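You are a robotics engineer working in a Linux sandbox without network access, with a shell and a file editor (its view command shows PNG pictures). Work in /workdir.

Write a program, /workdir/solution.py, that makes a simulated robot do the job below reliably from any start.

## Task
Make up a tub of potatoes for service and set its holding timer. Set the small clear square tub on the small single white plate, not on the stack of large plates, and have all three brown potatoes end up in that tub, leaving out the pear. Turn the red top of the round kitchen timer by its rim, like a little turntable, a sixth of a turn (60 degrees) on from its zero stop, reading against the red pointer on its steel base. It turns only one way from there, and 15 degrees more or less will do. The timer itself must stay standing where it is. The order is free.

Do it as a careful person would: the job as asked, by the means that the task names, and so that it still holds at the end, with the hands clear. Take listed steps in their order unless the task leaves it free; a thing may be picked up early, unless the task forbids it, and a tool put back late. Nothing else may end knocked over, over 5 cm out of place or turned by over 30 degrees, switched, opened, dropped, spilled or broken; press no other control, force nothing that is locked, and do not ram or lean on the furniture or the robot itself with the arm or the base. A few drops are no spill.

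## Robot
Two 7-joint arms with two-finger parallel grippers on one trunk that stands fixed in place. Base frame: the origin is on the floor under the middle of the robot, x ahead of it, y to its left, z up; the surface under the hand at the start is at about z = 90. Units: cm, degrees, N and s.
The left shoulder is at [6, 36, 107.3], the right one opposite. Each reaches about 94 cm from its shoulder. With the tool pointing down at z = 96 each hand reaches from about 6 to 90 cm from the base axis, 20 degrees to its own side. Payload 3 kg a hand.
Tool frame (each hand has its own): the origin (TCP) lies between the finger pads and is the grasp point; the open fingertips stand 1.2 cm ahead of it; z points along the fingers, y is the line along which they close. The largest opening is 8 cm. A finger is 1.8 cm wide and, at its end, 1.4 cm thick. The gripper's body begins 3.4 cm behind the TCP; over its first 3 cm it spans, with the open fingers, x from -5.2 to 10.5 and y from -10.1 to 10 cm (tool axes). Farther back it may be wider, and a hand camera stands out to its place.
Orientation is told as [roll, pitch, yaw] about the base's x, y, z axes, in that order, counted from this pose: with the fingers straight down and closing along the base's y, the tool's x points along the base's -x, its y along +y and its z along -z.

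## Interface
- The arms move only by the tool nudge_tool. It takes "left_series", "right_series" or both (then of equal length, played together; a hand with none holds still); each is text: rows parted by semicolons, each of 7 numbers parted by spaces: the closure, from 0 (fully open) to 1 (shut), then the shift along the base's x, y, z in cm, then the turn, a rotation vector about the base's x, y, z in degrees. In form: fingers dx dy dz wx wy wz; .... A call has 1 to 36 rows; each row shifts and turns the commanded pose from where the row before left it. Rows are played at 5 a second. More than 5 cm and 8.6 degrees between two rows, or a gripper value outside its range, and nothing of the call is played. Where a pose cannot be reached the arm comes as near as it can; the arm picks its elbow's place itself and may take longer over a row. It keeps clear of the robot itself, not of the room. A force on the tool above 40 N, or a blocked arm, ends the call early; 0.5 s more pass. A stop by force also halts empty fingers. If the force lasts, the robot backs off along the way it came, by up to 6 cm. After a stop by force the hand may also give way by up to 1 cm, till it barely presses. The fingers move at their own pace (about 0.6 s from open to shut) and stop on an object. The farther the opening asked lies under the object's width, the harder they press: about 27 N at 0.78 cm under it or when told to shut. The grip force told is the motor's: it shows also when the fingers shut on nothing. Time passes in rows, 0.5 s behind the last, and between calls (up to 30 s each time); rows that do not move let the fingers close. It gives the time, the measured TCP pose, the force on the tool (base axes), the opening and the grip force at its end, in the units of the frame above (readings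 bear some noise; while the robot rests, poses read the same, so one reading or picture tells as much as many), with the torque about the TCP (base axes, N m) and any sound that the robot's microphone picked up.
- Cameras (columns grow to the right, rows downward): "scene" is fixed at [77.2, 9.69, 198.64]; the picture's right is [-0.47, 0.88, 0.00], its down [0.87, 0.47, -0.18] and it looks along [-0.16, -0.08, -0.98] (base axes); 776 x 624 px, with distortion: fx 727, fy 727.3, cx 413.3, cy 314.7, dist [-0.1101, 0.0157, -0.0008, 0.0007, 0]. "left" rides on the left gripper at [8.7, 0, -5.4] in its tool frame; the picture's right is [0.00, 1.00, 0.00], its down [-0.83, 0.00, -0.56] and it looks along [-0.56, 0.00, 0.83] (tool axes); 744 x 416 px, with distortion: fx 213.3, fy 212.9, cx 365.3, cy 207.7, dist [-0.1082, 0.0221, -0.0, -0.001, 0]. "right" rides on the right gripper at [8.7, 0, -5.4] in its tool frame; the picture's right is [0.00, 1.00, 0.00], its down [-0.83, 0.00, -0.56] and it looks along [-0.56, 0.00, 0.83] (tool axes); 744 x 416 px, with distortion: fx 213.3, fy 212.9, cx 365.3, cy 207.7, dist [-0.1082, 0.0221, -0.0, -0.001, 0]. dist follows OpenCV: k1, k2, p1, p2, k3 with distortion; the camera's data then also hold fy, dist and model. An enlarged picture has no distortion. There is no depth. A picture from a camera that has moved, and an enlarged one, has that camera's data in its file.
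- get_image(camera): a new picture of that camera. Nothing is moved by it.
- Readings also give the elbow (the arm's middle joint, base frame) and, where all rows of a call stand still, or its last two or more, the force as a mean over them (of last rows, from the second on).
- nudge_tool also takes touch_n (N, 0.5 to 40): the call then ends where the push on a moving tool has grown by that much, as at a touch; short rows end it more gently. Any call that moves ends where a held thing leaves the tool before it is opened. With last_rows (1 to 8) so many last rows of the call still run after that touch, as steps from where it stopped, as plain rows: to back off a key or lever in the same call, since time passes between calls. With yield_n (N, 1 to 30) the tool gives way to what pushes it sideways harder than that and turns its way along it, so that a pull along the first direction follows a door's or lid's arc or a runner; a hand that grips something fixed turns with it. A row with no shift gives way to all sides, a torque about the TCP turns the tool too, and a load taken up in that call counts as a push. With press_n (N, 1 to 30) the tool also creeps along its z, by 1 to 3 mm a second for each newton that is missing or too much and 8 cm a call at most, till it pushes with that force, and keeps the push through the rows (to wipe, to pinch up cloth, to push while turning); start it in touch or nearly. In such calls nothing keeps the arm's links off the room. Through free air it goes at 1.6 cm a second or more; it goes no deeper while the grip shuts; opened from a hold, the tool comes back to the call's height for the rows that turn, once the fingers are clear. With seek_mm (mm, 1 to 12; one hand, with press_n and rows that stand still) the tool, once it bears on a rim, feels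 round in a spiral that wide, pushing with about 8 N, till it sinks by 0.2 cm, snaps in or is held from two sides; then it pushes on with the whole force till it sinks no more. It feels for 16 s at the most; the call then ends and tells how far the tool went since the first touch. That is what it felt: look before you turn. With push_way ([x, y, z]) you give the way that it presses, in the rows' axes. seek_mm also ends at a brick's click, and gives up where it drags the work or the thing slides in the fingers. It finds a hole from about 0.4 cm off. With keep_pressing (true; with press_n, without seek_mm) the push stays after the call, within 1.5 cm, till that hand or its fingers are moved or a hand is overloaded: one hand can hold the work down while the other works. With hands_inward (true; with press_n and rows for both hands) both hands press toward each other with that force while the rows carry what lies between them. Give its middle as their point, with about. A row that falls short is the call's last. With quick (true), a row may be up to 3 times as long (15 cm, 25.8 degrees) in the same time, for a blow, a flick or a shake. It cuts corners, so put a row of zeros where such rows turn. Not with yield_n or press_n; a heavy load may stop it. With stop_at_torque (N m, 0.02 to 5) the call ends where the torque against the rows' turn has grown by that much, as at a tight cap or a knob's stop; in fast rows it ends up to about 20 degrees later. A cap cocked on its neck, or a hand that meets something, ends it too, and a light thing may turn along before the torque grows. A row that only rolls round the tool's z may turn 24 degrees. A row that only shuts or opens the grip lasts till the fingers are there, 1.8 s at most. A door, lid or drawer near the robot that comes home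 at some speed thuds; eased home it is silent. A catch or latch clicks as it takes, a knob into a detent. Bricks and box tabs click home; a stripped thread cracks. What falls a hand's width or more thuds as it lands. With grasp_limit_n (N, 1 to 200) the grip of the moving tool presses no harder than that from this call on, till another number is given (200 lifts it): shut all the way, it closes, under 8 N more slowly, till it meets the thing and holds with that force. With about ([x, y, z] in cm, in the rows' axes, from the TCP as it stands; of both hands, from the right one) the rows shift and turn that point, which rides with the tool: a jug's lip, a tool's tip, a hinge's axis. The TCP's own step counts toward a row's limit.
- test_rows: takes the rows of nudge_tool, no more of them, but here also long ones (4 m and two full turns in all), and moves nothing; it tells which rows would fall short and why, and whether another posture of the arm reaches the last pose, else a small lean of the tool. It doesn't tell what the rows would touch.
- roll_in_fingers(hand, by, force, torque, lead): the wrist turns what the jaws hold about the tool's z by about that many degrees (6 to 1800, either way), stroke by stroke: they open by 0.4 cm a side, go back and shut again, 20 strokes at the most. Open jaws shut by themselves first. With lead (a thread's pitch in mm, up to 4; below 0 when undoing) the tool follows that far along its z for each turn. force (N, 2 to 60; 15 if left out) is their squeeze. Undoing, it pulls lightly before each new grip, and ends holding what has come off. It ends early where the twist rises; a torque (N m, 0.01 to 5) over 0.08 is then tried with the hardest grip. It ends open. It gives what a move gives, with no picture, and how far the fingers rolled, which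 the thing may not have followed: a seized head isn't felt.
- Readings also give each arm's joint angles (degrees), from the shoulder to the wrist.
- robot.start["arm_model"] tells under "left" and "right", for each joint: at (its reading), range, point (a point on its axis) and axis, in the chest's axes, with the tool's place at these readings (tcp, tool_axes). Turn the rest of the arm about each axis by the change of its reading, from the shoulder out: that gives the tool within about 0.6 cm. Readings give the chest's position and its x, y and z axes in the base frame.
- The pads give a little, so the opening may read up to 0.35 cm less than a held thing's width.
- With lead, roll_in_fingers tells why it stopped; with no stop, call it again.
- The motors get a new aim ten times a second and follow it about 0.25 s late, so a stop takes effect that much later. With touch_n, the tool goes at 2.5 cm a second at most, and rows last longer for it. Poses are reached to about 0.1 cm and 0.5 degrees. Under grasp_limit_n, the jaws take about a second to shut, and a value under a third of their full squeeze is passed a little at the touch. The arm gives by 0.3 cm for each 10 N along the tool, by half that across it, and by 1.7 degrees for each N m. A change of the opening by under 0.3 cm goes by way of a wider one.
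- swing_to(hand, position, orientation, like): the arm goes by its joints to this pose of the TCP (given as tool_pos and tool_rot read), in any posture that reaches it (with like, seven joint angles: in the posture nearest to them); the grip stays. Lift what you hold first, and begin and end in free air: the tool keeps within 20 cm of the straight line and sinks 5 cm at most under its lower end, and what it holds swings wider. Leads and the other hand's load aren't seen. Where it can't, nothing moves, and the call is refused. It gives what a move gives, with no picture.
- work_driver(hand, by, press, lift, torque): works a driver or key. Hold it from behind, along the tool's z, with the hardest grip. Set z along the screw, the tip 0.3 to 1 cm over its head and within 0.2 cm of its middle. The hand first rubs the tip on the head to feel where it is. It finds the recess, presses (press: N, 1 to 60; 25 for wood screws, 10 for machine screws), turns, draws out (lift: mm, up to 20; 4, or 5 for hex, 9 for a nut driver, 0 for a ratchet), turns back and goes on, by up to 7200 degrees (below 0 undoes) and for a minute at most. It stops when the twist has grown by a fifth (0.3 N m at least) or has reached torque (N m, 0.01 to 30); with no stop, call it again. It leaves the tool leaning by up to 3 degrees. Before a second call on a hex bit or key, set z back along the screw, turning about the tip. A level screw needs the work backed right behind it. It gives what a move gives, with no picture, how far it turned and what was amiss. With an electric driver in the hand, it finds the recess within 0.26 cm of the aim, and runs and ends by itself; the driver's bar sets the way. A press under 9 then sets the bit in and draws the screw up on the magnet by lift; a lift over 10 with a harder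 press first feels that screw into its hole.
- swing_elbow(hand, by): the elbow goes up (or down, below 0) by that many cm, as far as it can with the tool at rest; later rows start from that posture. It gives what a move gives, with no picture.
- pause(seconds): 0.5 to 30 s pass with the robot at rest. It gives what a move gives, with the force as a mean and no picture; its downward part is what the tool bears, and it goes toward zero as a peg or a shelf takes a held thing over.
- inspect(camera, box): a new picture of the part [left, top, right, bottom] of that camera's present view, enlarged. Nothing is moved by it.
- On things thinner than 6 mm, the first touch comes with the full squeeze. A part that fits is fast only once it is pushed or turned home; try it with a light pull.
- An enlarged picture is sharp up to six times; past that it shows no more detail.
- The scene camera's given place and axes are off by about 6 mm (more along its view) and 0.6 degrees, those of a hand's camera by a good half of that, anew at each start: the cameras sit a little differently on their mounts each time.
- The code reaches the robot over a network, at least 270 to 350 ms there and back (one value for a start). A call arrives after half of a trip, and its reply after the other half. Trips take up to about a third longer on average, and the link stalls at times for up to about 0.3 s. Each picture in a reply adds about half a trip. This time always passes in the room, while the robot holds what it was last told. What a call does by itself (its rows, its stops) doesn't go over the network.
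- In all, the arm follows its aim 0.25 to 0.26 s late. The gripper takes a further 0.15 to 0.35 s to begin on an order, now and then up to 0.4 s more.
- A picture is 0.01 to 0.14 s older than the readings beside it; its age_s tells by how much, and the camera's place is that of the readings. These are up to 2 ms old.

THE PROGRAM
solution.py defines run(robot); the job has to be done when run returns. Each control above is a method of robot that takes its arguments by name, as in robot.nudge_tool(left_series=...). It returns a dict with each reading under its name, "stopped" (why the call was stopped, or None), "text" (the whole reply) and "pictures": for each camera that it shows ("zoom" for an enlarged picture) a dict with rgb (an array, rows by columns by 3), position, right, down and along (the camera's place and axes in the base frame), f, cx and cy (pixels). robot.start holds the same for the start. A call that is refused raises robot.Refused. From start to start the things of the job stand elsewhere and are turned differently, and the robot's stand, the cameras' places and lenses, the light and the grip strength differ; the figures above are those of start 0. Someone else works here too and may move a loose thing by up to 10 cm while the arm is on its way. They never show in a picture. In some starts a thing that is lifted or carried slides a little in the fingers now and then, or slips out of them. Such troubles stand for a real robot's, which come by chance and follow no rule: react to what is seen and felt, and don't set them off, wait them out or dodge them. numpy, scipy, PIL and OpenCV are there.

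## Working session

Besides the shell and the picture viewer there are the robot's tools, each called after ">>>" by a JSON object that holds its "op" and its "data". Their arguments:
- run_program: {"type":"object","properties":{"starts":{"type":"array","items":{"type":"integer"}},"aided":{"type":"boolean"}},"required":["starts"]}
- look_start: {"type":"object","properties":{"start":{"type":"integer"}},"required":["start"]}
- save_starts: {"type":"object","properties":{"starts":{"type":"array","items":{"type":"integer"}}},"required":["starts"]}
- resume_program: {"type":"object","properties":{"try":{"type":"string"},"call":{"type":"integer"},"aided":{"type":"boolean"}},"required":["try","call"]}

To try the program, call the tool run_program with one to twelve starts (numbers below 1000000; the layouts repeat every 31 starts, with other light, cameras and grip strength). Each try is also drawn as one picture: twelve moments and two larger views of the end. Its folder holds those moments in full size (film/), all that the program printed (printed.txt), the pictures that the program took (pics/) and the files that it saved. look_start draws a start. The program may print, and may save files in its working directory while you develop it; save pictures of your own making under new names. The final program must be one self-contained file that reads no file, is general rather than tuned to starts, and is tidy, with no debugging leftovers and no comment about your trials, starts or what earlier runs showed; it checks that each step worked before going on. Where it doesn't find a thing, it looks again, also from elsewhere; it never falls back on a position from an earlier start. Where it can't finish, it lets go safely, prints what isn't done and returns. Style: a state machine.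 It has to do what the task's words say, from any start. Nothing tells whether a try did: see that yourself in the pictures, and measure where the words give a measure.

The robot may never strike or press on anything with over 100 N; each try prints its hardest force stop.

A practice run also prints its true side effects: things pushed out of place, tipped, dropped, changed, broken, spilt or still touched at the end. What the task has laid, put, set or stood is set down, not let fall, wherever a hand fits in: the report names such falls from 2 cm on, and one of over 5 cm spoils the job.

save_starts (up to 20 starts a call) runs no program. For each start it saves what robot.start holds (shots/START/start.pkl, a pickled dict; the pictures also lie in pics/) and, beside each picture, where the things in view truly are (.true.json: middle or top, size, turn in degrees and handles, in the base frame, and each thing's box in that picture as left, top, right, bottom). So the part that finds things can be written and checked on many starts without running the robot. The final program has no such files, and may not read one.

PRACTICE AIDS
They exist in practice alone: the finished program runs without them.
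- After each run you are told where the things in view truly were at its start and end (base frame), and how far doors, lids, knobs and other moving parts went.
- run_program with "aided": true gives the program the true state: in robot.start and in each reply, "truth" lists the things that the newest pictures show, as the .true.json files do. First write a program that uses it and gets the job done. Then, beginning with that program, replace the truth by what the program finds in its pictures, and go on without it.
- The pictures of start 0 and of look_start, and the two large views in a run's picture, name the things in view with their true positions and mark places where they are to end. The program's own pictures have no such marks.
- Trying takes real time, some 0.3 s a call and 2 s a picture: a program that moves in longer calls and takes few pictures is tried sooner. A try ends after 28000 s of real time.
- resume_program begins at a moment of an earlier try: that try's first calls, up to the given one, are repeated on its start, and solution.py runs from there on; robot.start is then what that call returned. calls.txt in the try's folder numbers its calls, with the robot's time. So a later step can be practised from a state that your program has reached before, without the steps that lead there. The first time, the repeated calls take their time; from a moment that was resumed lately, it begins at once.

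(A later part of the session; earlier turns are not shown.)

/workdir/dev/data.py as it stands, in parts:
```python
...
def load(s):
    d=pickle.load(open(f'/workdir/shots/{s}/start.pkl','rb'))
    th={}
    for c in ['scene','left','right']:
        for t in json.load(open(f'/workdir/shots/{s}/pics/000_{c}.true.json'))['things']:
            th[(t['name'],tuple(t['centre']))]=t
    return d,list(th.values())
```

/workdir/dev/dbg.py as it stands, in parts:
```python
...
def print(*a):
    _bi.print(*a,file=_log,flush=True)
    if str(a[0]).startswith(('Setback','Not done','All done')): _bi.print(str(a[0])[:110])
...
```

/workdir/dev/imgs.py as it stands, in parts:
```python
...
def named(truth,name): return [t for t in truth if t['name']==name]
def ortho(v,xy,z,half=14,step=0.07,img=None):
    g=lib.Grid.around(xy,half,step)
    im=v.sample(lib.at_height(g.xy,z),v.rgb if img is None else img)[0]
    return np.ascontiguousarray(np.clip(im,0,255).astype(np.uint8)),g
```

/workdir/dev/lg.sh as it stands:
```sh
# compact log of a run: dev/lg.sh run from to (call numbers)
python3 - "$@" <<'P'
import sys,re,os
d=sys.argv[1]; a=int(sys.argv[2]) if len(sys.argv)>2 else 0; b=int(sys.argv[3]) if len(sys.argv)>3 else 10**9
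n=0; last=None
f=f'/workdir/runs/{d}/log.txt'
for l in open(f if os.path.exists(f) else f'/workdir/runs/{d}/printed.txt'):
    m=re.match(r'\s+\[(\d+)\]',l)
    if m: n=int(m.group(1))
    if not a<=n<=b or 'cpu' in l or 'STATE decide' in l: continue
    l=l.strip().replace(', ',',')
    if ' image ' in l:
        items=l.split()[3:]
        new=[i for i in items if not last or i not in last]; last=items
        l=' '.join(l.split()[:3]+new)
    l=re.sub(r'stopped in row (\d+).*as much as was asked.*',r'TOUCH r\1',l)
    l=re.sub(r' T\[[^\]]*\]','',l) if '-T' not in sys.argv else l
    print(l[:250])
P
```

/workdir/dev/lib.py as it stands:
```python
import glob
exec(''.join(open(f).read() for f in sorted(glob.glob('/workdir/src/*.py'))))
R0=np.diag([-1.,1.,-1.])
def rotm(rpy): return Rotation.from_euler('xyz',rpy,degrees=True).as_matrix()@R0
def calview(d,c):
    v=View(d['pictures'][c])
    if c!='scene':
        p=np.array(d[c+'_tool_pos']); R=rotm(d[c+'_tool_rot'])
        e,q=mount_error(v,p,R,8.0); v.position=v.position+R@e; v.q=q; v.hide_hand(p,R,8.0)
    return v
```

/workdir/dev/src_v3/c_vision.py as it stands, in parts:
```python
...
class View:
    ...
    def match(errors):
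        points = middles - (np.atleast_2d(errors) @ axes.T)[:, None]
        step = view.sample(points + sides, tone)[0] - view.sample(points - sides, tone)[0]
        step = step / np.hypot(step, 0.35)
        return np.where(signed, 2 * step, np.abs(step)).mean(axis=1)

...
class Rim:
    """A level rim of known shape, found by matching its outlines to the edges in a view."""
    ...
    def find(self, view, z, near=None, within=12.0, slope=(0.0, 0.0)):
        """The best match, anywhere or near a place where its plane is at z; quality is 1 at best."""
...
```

```bash
cd /workdir
python3 - <<'P'
import re,glob,os
for d in sorted(glob.glob('/workdir/runs/01[024]*')):
    f=d+'/log.txt'; f=f if os.path.exists(f) else d+'/printed.txt'
    L=[l for l in open(f)]
    out=[]
    for i,l in enumerate(L):
        m=re.match(r'\s+\[(\d+)\] t\S+ ([lr]) \[(.*?)\] \[(.*?)\] F\[(.*?)\] T\[.*?\] w([\d.]+)',l)
        if m and "'grasp_limit_n': 200" in l and float(m.group(6))>3:
            z=float(m.group(3).split(',')[2]); fz=float(m.group(5).split(',')[2]); w=float(m.group(6))
            nx=[k for k in L[i+1:i+8] if re.match(r'\s+\[\d+\] t',k)][0]
            w2=float(re.search(r' w([\d.]+)',nx).group(1))
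            out.append(f"z{z:.2f} F{fz:+.1f} w{w:.2f}{'>%.2f'%w2 if abs(w2-w)>0.06 else ''}{' SLIP' if 'left the tool' in nx else ''}")
    print(os.path.basename(d)[4:], ' | '.join(out))
P
cat dev/imgs.py; ls runs/014_start3207 | head -40
```

```text
start3101 z93.42 F-0.4 w6.27>6.14 | z93.22 F+0.2 w6.29>6.18 | z93.18 F+0.1 w6.28 | z93.28 F+0.7 w6.28>6.21 | z93.46 F+1.6 w6.28>6.15 | z93.32 F-0.5 w6.50>6.39
start3102 z93.32 F+0.9 w6.75 | z93.35 F+0.0 w6.53 | z93.33 F-0.6 w6.28 | z93.41 F+0.1 w6.22 | z93.38 F-0.7 w6.26 | z93.27 F+1.1 w6.24
start3103 z93.33 F+0.4 w6.42 | z93.47 F+0.5 w6.43>6.35 | z93.35 F+0.4 w6.25 | z93.52 F-0.2 w6.22 | z93.53 F+2.7 w6.16>6.10 | z93.34 F+3.4 w6.22
start3106 z93.43 F+0.8 w6.40 | z93.48 F+0.0 w6.47 | z93.34 F-0.2 w6.27 | z93.56 F-0.9 w6.24 | z93.43 F-0.7 w6.31 | z93.32 F-0.6 w6.24
start3116 z93.33 F+0.1 w6.27>6.20 | z93.35 F-0.4 w6.28>6.21 | z93.31 F-0.2 w6.34 | z93.36 F-0.7 w6.51>6.44 | z93.40 F-0.3 w6.11 | z93.27 F+0.3 w6.21
start3122 
start3105 z93.39 F+0.4 w6.50 | z93.44 F-0.5 w6.46 | z93.29 F+0.0 w6.29 | z93.46 F-0.7 w6.22 | z93.47 F-0.6 w6.27 | z93.39 F-0.4 w6.28
start3115 z93.46 F+3.2 w6.37 | z93.36 F+0.3 w6.51 | z93.44 F+3.6 w6.17>6.09 | z93.50 F+4.0 w6.13 | z93.53 F+4.4 w6.02>0.00 SLIP | z93.18 F-0.3 w6.06 | z93.36 F+0.4 w5.98
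start3116 z93.33 F+0.4 w6.28>6.17 | z93.42 F+1.4 w6.23 | z93.34 F-0.5 w6.34 | z93.35 F+2.8 w6.43 | z93.39 F-0.7 w6.03>0.99 SLIP | z93.25 F+0.1 w6.08 | z93.32 F-0.1 w6.20
start3118 z93.40 F-0.2 w6.56 | z93.45 F+0.4 w6.54 | z93.40 F-0.6 w6.25 | z93.51 F-0.3 w6.30 | z93.45 F-0.4 w6.28 | z93.49 F+0.2 w6.30
start3122 z93.49 F+0.4 w6.31 | z93.42 F+0.3 w6.28 | z93.37 F-0.1 w6.43 | z93.69 F+0.1 w6.49>6.41 | z93.28 F+0.1 w5.98 | z93.32 F+0.1 w6.28
start3125 z93.56 F-0.2 w6.40 | z93.46 F+0.2 w6.47 | z93.49 F-0.3 w6.24 | z93.51 F+0.0 w6.24 | z93.59 F-0.1 w5.96 | z93.18 F-1.0 w6.25
start3126 z93.43 F-1.3 w6.51 | z93.31 F+0.1 w6.27 | z93.29 F-0.7 w6.26 | z93.47 F+2.1 w6.28 | z93.22 F+0.1 w6.22
start3127 z93.27 F-0.1 w6.47 | z93.34 F+0.1 w6.52 | z93.30 F-0.4 w6.27 | z93.31 F-0.3 w6.25 | z93.23 F-0.8 w6.28 | z93.29 F+0.0 w6.26
start3128 z93.70 F+2.2 w6.48 | z93.37 F+0.1 w6.53 | z93.33 F+0.1 w6.26 | z93.18 F-1.1 w6.30 | z93.40 F+0.9 w6.44 | z93.53 F-0.1 w6.23>6.16
start3130 z93.30 F-0.9 w6.50 | z93.42 F+0.5 w6.44 | z93.29 F-0.2 w6.26 | z93.56 F+0.4 w6.28 | z93.57 F+3.4 w6.19 | z93.27 F-0.2 w6.27
start3201 z93.46 F-0.2 w6.47 | z93.20 F-0.4 w6.57 | z93.24 F+0.3 w6.59 | z93.42 F+0.7 w6.29 | z93.41 F+0.1 w6.29 | z93.35 F+1.8 w6.29 | z93.53 F+2.0 w6.24 | z93.41 F-1.3 w6.28
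start3202 z93.25 F+0.5 w6.53 | z93.37 F+0.4 w6.50 | z93.38 F+0.2 w6.33 | z93.23 F-0.1 w6.27 | z93.12 F+0.3 w6.35 | z93.17 F-0.5 w6.29 | z93.46 F-0.4 w6.46 | z93.24 F+0.1 w6.23
start3203 z93.32 F+1.0 w6.54 | z93.38 F-0.4 w6.53 | z93.31 F+0.0 w6.67 | z93.41 F-0.4 w6.24 | z93.37 F-0.2 w6.26 | z93.35 F+0.0 w6.25 | z93.33 F-0.5 w6.28 | z93.44 F-0.5 w6.25
start3204 z93.49 F+0.3 w6.47 | z93.41 F-0.6 w6.53 | z93.39 F+1.2 w6.24 | z93.42 F+0.5 w6.25 | z93.30 F+1.1 w6.25 | z93.34 F+0.5 w6.35 | z93.25 F+0.2 w6.38 | z93.50 F+2.5 w6.30 | z93.23 F+0.1 w6.27
start3205 z93.40 F-0.4 w6.22 | z93.37 F-0.2 w6.45 | z93.43 F+2.0 w6.46>6.38 | z93.29 F+0.2 w5.97>5.84 | z93.40 F-0.7 w6.24
start3206 z93.16 F+0.4 w6.58 | z93.15 F-0.2 w6.57 | z93.52 F-0.6 w6.29 | z93.35 F+0.0 w6.29 | z93.27 F-0.5 w6.30 | z93.50 F-0.5 w6.25 | z93.42 F-0.2 w6.22 | z93.52 F-0.3 w6.26>6.16 | z93.34 F-0.3 w6.57
start3207 z93.37 F+0.4 w6.45 | z93.27 F+0.5 w6.45 | z93.41 F+1.1 w6.27 | z93.53 F-0.5 w6.23 | z93.60 F+2.4 w5.87 | z93.31 F-0.4 w6.29 | z93.47 F+0.0 w6.25
start3208 z93.41 F-0.9 w6.48 | z93.35 F-1.4 w6.57>6.45 | z93.27 F-0.6 w6.23>6.13 | z93.69 F+3.1 w6.24>0.08 SLIP | z93.48 F+2.6 w6.19 | z93.75 F+5.1 w6.10>0.00 SLIP | z93.31 F+3.3 w6.28 | z93.10 F+0.7 w6.05>5.92
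import pickle,glob,re,os
import numpy as np
import lib
def pose_of(pic):
    """tool pose (tcp, axes) from a hand picture"""
    C=np.array([[0,1,0],[-0.826,0,-0.5635],[-0.5635,0,0.826]])  # rows: right, down, along in tool axes
    W=np.array([pic['right'],pic['down'],pic['along']])
    axes=W.T@C
    u,_,vt=np.linalg.svd(axes); axes=u@vt
    return np.array(pic['position'])-axes@np.array([8.7,0,-5.4]),axes
_open={}
def openings(run):
    if run not in _open:
        o={}; cur={'l':8.0,'r':8.0}
        f=f'/workdir/runs/{run}/log.txt'
        for l in open(f if os.path.exists(f) else f'/workdir/runs/{run}/printed.txt'):
            m=re.match(r'\s+\[(\d+)\] t\S+ ([lr]) .* w([\d.]+)',l)
            if m: cur[m.group(2)]=float(m.group(3))
            m=re.match(r'\s+\[(\d+)\] image ([lr])',l)
            if m: o[int(m.group(1))]=cur[m.group(2)]
        _open[run]=o
    return _open[run]
def get(run,n):
    r=pickle.load(open(f'/workdir/runs/{run}/img{n:03d}.pkl','rb'))
    cam=list(r['pictures'])[0]; pic=r['pictures'][cam]
    if cam in('zoom','scene'): return cam,pic,r.get('truth')
    mount=pickle.load(open(f'/workdir/runs/{run}/mount.pkl','rb'))[cam]
    tcp,axes=pose_of(pic)
    v=lib.View(pic,axes@mount); v.hide_hand(tcp,axes,openings(run)[n]); v.tcp=tcp; v.axes=axes; v.opening=openings(run)[n]
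    return cam,v,r.get('truth')
def named(truth,name): return [t for t in truth if t['name']==name]
def ortho(v,xy,z,half=14,step=0.07,img=None):
    g=lib.Grid.around(xy,half,step)
    im=v.sample(lib.at_height(g.xy,z),v.rgb if img is None else img)[0]
    return np.ascontiguousarray(np.clip(im,0,255).astype(np.uint8)),g
calls.txt
film
film.png
img003.pkl
img004.pkl
img007.pkl
img013.pkl
img020.pkl
img023.pkl
img024.pkl
img027.pkl
img037.pkl
img038.pkl
img041.pkl
img052.pkl
img053.pkl
img056.pkl
img059.pkl
img060.pkl
img063.pkl
img073.pkl
img074.pkl
img077.pkl
img088.pkl
img089.pkl
img092.pkl
img095.pkl
img096.pkl
img099.pkl
img103.pkl
img110.pkl
img113.pkl
img114.pkl
img117.pkl
img127.pkl
img128.pkl
img131.pkl
img135.pkl
img142.pkl
img145.pkl
```

```bash
cd /workdir; python3 - <<'P'
import sys; sys.path.insert(0,'dev')
import pickle,numpy as np,cv2
ims=[]
for run,n in (('014_start3207',145),('014_start3207',146),('014_start3205',109),('014_start3205',110)):
    r=pickle.load(open(f'runs/{run}/img{n:03d}.pkl','rb'))
    ims.append(list(r['pictures'].values())[0]['rgb'])
    print([ (t['name'],t['centre'],t.get('size')) for t in r['truth'] if 'bowl' in t['name'] or 'plate' in t['name']])
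cv2.imwrite('view/a.png',np.vstack([np.hstack(ims[:2]),np.hstack(ims[2:])])[...,::-1])
P
```

```text
[('side plate', [69.0, -21.0, 91.0], [20.0, 19.7, 2.0])]
[('side plate', [69.0, -21.0, 91.0], [20.0, 19.7, 2.0])]
[('side plate', [64.0, -21.0, 91.0], [20.0, 19.7, 2.0]), ('washing up bowl', [94.0, -14.0, 97.5], [36.0, 32.0, 15.0])]
[('side plate', [64.0, -21.0, 91.0], [20.0, 19.7, 2.0]), ('washing up bowl', [94.0, -14.0, 97.5], [36.0, 32.0, 15.0])]
```

View /workdir/view/a.png

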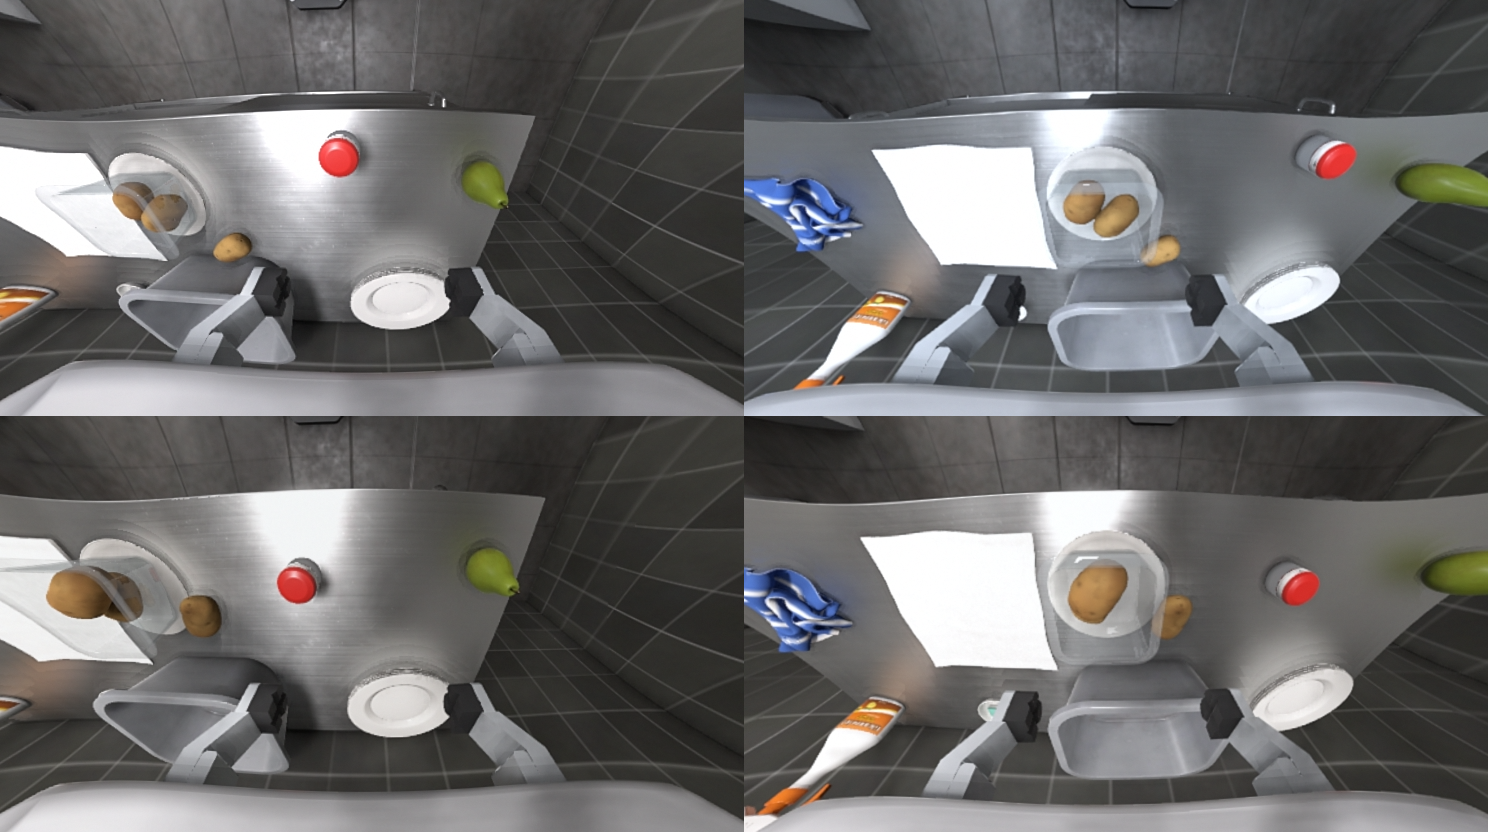

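```bash
cd /workdir; cat > dev/t15.py <<'E'
import sys; sys.path.insert(0,'/workdir/dev')
import glob,os,pickle,numpy as np,cv2
import lib,imgs
ims=[]
for d in sorted(glob.glob('/workdir/runs/01[24]*'))[:18]:
    run=os.path.basename(d)
    cam,v,tr=imgs.get(run,4)
    p=imgs.named(tr,'side plate')[0]['centre']
    b=imgs.named(tr,'washing up bowl'); print(run,cam,p,[(k['centre'],k['yaw']) for k in b])
    im,g=imgs.ortho(v,np.array(p[:2])+(30,7),105,half=24,step=0.16)
    ims.append(im)
cv2.imwrite('/workdir/view/a.png',np.vstack([np.hstack(ims[i:i+6]) for i in (0,6,12)])[...,::-1])
E
python3 dev/t15.py
```

```text
012_start3105 right [69.0, -21.0, 91.0] []
012_start3115 right [69.0, -26.0, 91.0] []
012_start3116 right [74.0, -26.0, 91.0] []
012_start3118 right [74.0, -21.0, 91.0] []
012_start3122 right [74.0, -31.0, 91.0] []
012_start3125 right [69.0, -26.0, 91.0] []
012_start3126 right [64.0, -26.0, 91.0] [([94.0, -19.0, 97.5], -90.0)]
012_start3127 right [74.0, -21.0, 91.0] []
012_start3128 right [74.0, -21.0, 91.0] []
012_start3130 right [69.0, -26.0, 91.0] []
014_start3201 right [69.0, -21.0, 91.0] []
014_start3202 right [69.0, -21.0, 91.0] []
014_start3203 right [69.0, -26.0, 91.0] []
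014_start3204 right [64.0, -26.0, 91.0] [([94.0, -19.0, 97.5], -90.0)]
014_start3205 right [64.0, -21.0, 91.0] [([94.0, -14.0, 97.5], -90.0)]
014_start3206 right [64.0, -26.0, 91.0] [([94.0, -19.0, 97.5], -90.0)]
014_start3207 right [69.0, -21.0, 91.0] []
014_start3208 right [69.0, -26.0, 91.0] []
```

View /workdir/view/a.png

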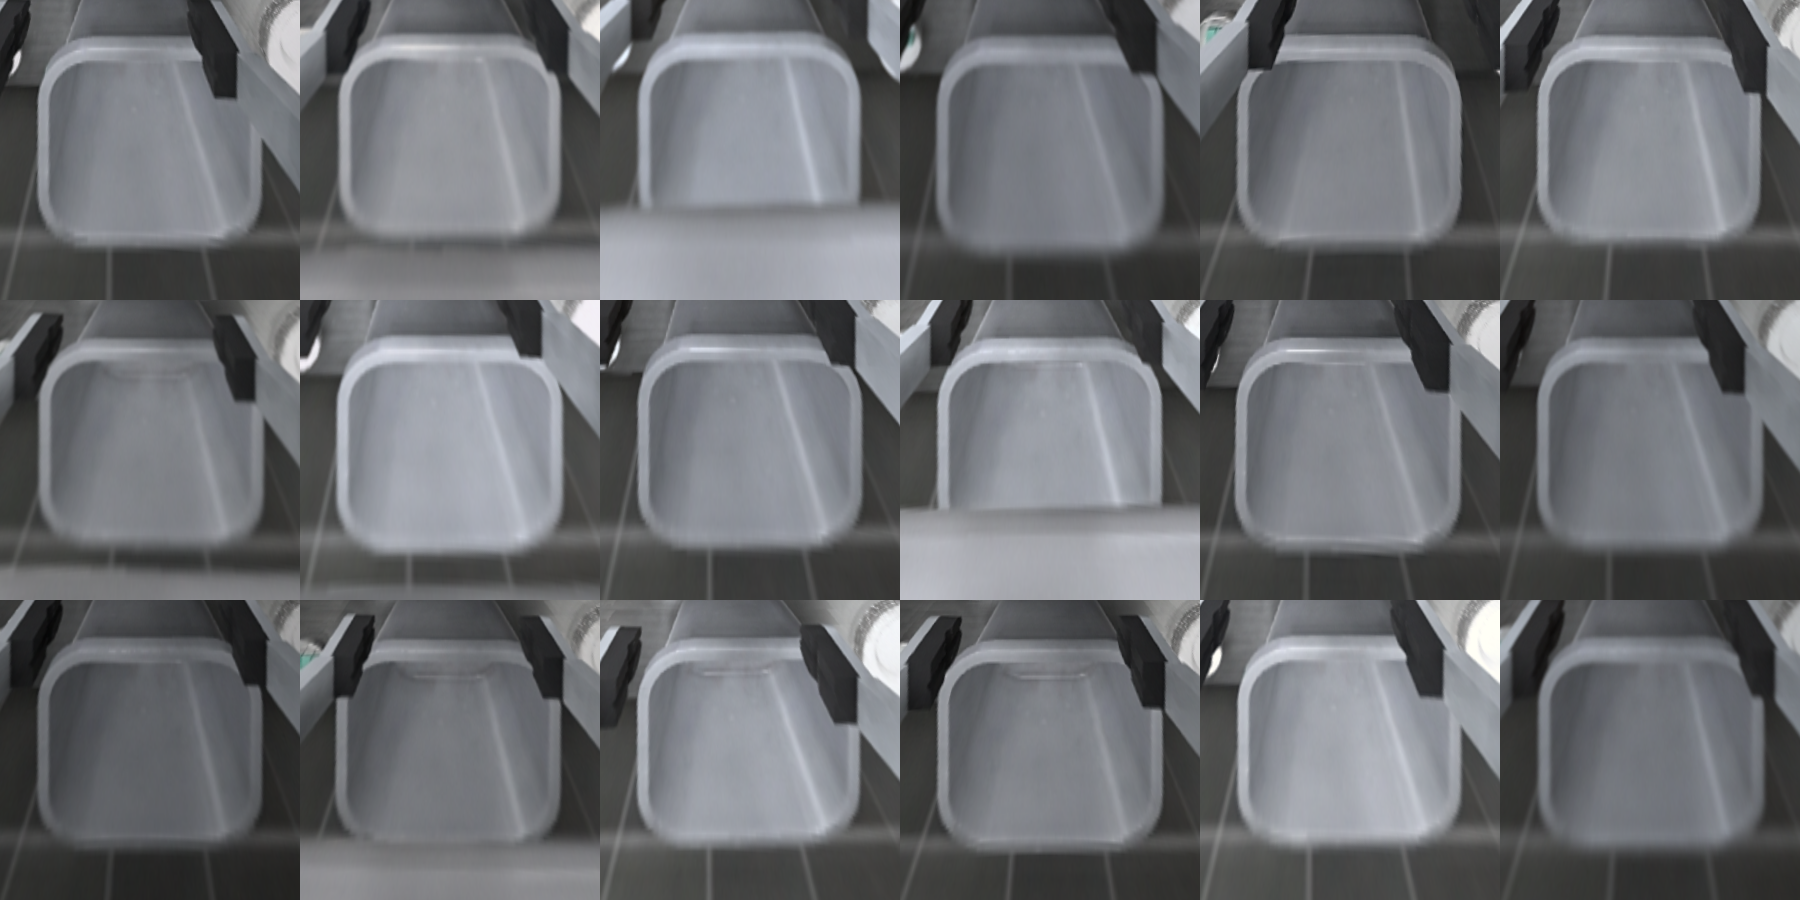

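```bash
cd /workdir; bash dev/lg.sh 014_start3207 163 180 | grep -v "stops so far" | cut -c1-200; cat > dev/t16.py <<'E'
import sys; sys.path.insert(0,'/workdir/dev')
import glob,os,pickle,numpy as np,cv2,time
import lib,imgs
R=lib.Rim('bowl',(16,18,8))
for d in sorted(glob.glob('/workdir/runs/01[24]*')):
    run=os.path.basename(d); out=[]
    for n in (3,4):
        cam,v,tr=imgs.get(run,n)
        if n==3: p=imgs.named(tr,'side plate')[0]['centre']
        t=time.process_time()
        b=R.find(v,104.3,np.array([95.,0.]),within=40)
        out.append(f"{cam} {(b.xy-p[:2]-(30,7)).round(1)} q{b.quality:.2f} {time.process_time()-t:.1f}s")
    print(run,*out)
E
python3 dev/t16.py
```

```text
[163] t407.6 r [78.47,-6.69,107.99] [8.2,-9.9,-79.1] F[0.9,0.3,-0.7] w7.97 q24,45,2
STATE survey | loaded 2 heap 97 | plate(68.9,-21.2,0,q0.78) tub(69.0,-20.8,-89,q0.76)
[164] t411.1 r [56.88,-20.08,119.98] [0.1,0.0,-0.3] F[-0.2,-0.3,0.6] w7.97 q7,-6,10
[165] t413.5 l [56.94,22.02,119.9] [-1.0,-0.1,0.6] F[-0.6,0.6,0.7] w7.99 q12,-6,2
[166] image left tub[69.0,-21.0,96.2]y91.0t0 plate[69.0,-21.0,91.0]y-180.0t0 potato[81.9,-9.0,92.3]y117.0t157 potato[68.2,-24.0,94.2]y159.0t2 potato[70.9,-18.3,94.8]y130.0t56 dial[60.0,17.6,94.8]y0.0t
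[167] image right
STATE grasp_potato | loaded 2 heap 97 | plate(68.9,-21.2,0,q0.78) tub(69.0,-20.8,-89,q0.76) timer(59.8,17.7,125,q0.96) potato(81.6,-8.6,117,q0.90) pear(64.7,41.9,47,q0.56)
[168] t420.5 l [54.12,40.17,117.82] [-1.2,-0.2,0.5] F[-1.1,0.7,-0.3] w7.99 q4,-14,-8
[169] t425.1 r [79.67,-5.98,104.7] [11.5,-9.2,-79.5] F[-5.8,1.7,30.3] w7.97 q24,46,2
Setback: the right arm did not get through: it fell short
STATE recover | loaded 2 heap 97 | plate(68.9,-21.2,0,q0.78) tub(69.0,-20.8,-89,q0.76) timer(59.8,17.7,125,q0.96) potato(81.6,-8.6,117,q0.90) pear(64.7,41.9,47,q0.56)
[170] t426.6 r [79.57,-6.38,105.62] [8.3,-9.9,-79.3] F[0.3,0.6,2.2] w7.98 q24,49,1
Setback: the right arm did not get through: it fell short
STATE recover | loaded 2 heap 97 | plate(68.9,-21.2,0,q0.78) tub(69.0,-20.8,-89,q0.76) timer(59.8,17.7,125,q0.96) potato(81.6,-8.6,117,q0.90) pear(64.7,41.9,47,q0.56)
[171] t427.7 r [78.68,-6.9,107.85] [7.9,-10.0,-79.2] F[-0.2,0.3,0.3] w7.95 q24,46,1
STATE survey | loaded 2 heap 97 | plate(68.9,-21.2,0,q0.78) tub(69.0,-20.8,-89,q0.76)
[172] t431.2 r [56.96,-19.97,119.81] [-0.5,-0.1,0.4] F[0.1,-0.5,-0.3] w7.95 q8,-5,9
[173] t433.6 l [57.12,22.12,119.96] [-1.0,-0.1,0.5] F[-0.3,-0.2,0.2] w7.99 q12,-6,3
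[174] image left
[175] image right
STATE grasp_potato | loaded 2 heap 97 | plate(68.9,-21.2,0,q0.78) tub(69.0,-20.8,-89,q0.76) timer(59.9,17.8,134,q0.97) potato(81.7,-8.5,118,q0.90) pear(64.7,42.0,48,q0.56)
[176] t441.2 l [53.97,40.24,117.94] [-1.2,-0.2,0.5] F[0.4,0.2,0.4] w7.99 q3,-15,-8
[177] t445.9 r [79.79,-6.44,101.99] [8.7,-9.9,-78.5] F[0.1,-0.3,2.3] w7.95 q24,48,1
[178] image right
[179] t451.1 r [80.0,-6.85,100.72] [7.8,-10.1,-79.3] F[-0.8,-0.9,1.1] w7.95 q24,50,0 {'touch_n': 4.0} TOUCH r5
[180] t452.8 r [79.28,-6.26,104.64] [7.6,-10.1,-79.2] F[0.0,-0.3,-0.3] w7.95 q25,49,0
Setback: the hand met something on its way down
STATE recover | loaded 2 heap 97 | plate(68.9,-21.2,0,q0.78) tub(69.0,-20.8,-89,q0.76) timer(59.9,17.8,134,q0.97) potato(81.9,-9.1,115,q0.86) pear(64.7,42.0,48,q0.56)
012_start3105 left [ 0.5 -1.2] q0.47 0.5s right [ 0.8 -0.4] q0.48 0.4s
012_start3115 left [ 0.6 -1.5] q0.40 0.4s right [-1.5 -0.1] q0.48 0.4s
012_start3116 left [-33.6  36.9] q0.40 0.4s right [-1.3 -0.1] q0.53 0.4s
012_start3118 left [-33.8  21.5] q0.35 0.4s right [ 1.4 -0.4] q0.47 0.4s
012_start3122 left [-33.8  38.8] q0.42 0.4s right [-33.9 -10.2] q0.49 0.4s
012_start3125 left [-31.4  22.9] q0.35 0.4s right [ 0.6 -0.4] q0.53 0.4s
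012_start3126 left [ 0.8 -2. ] q0.51 0.4s right [-29.4 -11.8] q0.47 0.4s
012_start3127 left [-33.6  20.7] q0.40 0.4s right [-33.9 -14.4] q0.47 0.4s
012_start3128 left [-33.9  21. ] q0.37 0.4s right [-1.  -0.1] q0.53 0.4s
012_start3130 left [-31.6  37. ] q0.36 0.4s right [-31.6 -12.9] q0.39 0.4s
014_start3201 left [ 0.4 -1. ] q0.44 0.4s right [ 1.  -0.7] q0.51 0.4s
014_start3202 left [ 1.  -2.1] q0.39 0.4s right [-0.7 -0.2] q0.47 0.4s
014_start3203 left [-0.1 -0.2] q0.61 0.4s right [-0.8 -0.5] q0.50 0.4s
014_start3204 left [ 0.2 -1.2] q0.56 0.4s right [-29.6 -12.7] q0.42 0.5s
014_start3205 left [ 0.2 -1. ] q0.57 0.4s right [ 0.6 -0.3] q0.70 0.4s
014_start3206 left [ 0.8 -2. ] q0.52 0.4s right [-29.1 -12. ] q0.51 0.4s
014_start3207 left [ 0.4 -0.7] q0.51 0.4s right [ 0.6 -0.2] q0.53 0.4s
014_start3208 left [ 0.5 -1.6] q0.42 0.4s right [-0.9 -0.4] q0.46 0.4s
```

```bash
cd /workdir; cat > dev/t16.py <<'E'
import sys; sys.path.insert(0,'/workdir/dev')
import glob,os,pickle,numpy as np,cv2,time
import lib,imgs
views=[]
for d in sorted(glob.glob('/workdir/runs/01[24]*')):
    run=os.path.basename(d)
    p=imgs.named(imgs.get(run,4)[2],'side plate')[0]['centre']
    views.append((run,p,imgs.get(run,3)[1],imgs.get(run,4)[1]))
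for outer,inner,z in (((16,18,8),None,103.5),((16.5,18,8),None,104),((17,18,8),None,104.5),((16.5,18,7),None,104),((16.5,18,9),None,104),((16.8,18,8),(14.4,16.2,6.5),104.7)):
    R=lib.Rim('bowl',outer,inner); R.clear=False
    E=[];Q=[]
    for run,p,l,r in views:
        bs=[R.find(v,z,np.array([100.,y]),within=12) for v,y in ((l,-20),(r,-20),(l,10),(r,10),(l,30))]
        E.append([b.xy-p[:2]-(30,7) for b in bs]); Q.append([b.quality for b in bs])
    E=np.array(E);Q=np.array(Q)
    print(outer,inner,z); print(' right err mean',E[:,1].mean(0).round(2),'max',np.abs(E[:,1]).max(0).round(2),'q',Q[:,1].min().round(2),Q[:,1].mean().round(2),'| left',np.abs(E[:,0]).max(0).round(2),Q[:,0].min().round(2),'| false q',Q[:,2:].max(0).round(2))
E
python3 dev/t16.py
```

```text
(16, 18, 8) None 103.5
 right err mean [ 1.09 -1.08] max [6.47 1.75] q 0.27 0.4 | left [3.   6.38] 0.16 | false q [0.28 0.28 0.26]
(16.5, 18, 8) None 104
 right err mean [ 0.54 -0.51] max [2.28 0.93] q 0.28 0.45 | left [2.62 5.05] 0.15 | false q [0.27 0.26 0.27]
(17, 18, 8) None 104.5
 right err mean [-0.11 -0.15] max [1.62 0.62] q 0.28 0.52 | left [2.67 3.25] 0.15 | false q [0.27 0.3  0.27]
(16.5, 18, 7) None 104
 right err mean [ 0.44 -0.5 ] max [2.25 0.88] q 0.28 0.44 | left [2.62 5.12] 0.15 | false q [0.26 0.26 0.26]
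(16.5, 18, 9) None 104
 right err mean [ 0.36 -0.51] max [2.25 1.25] q 0.29 0.47 | left [2.92 4.75] 0.16 | false q [0.27 0.26 0.26]
(16.8, 18, 8) (14.4, 16.2, 6.5) 104.7
 right err mean [ 0.52 -0.12] max [1.17 0.38] q 0.27 0.49 | left [2.12 2.62] 0.16 | false q [0.19 0.2  0.19]
```

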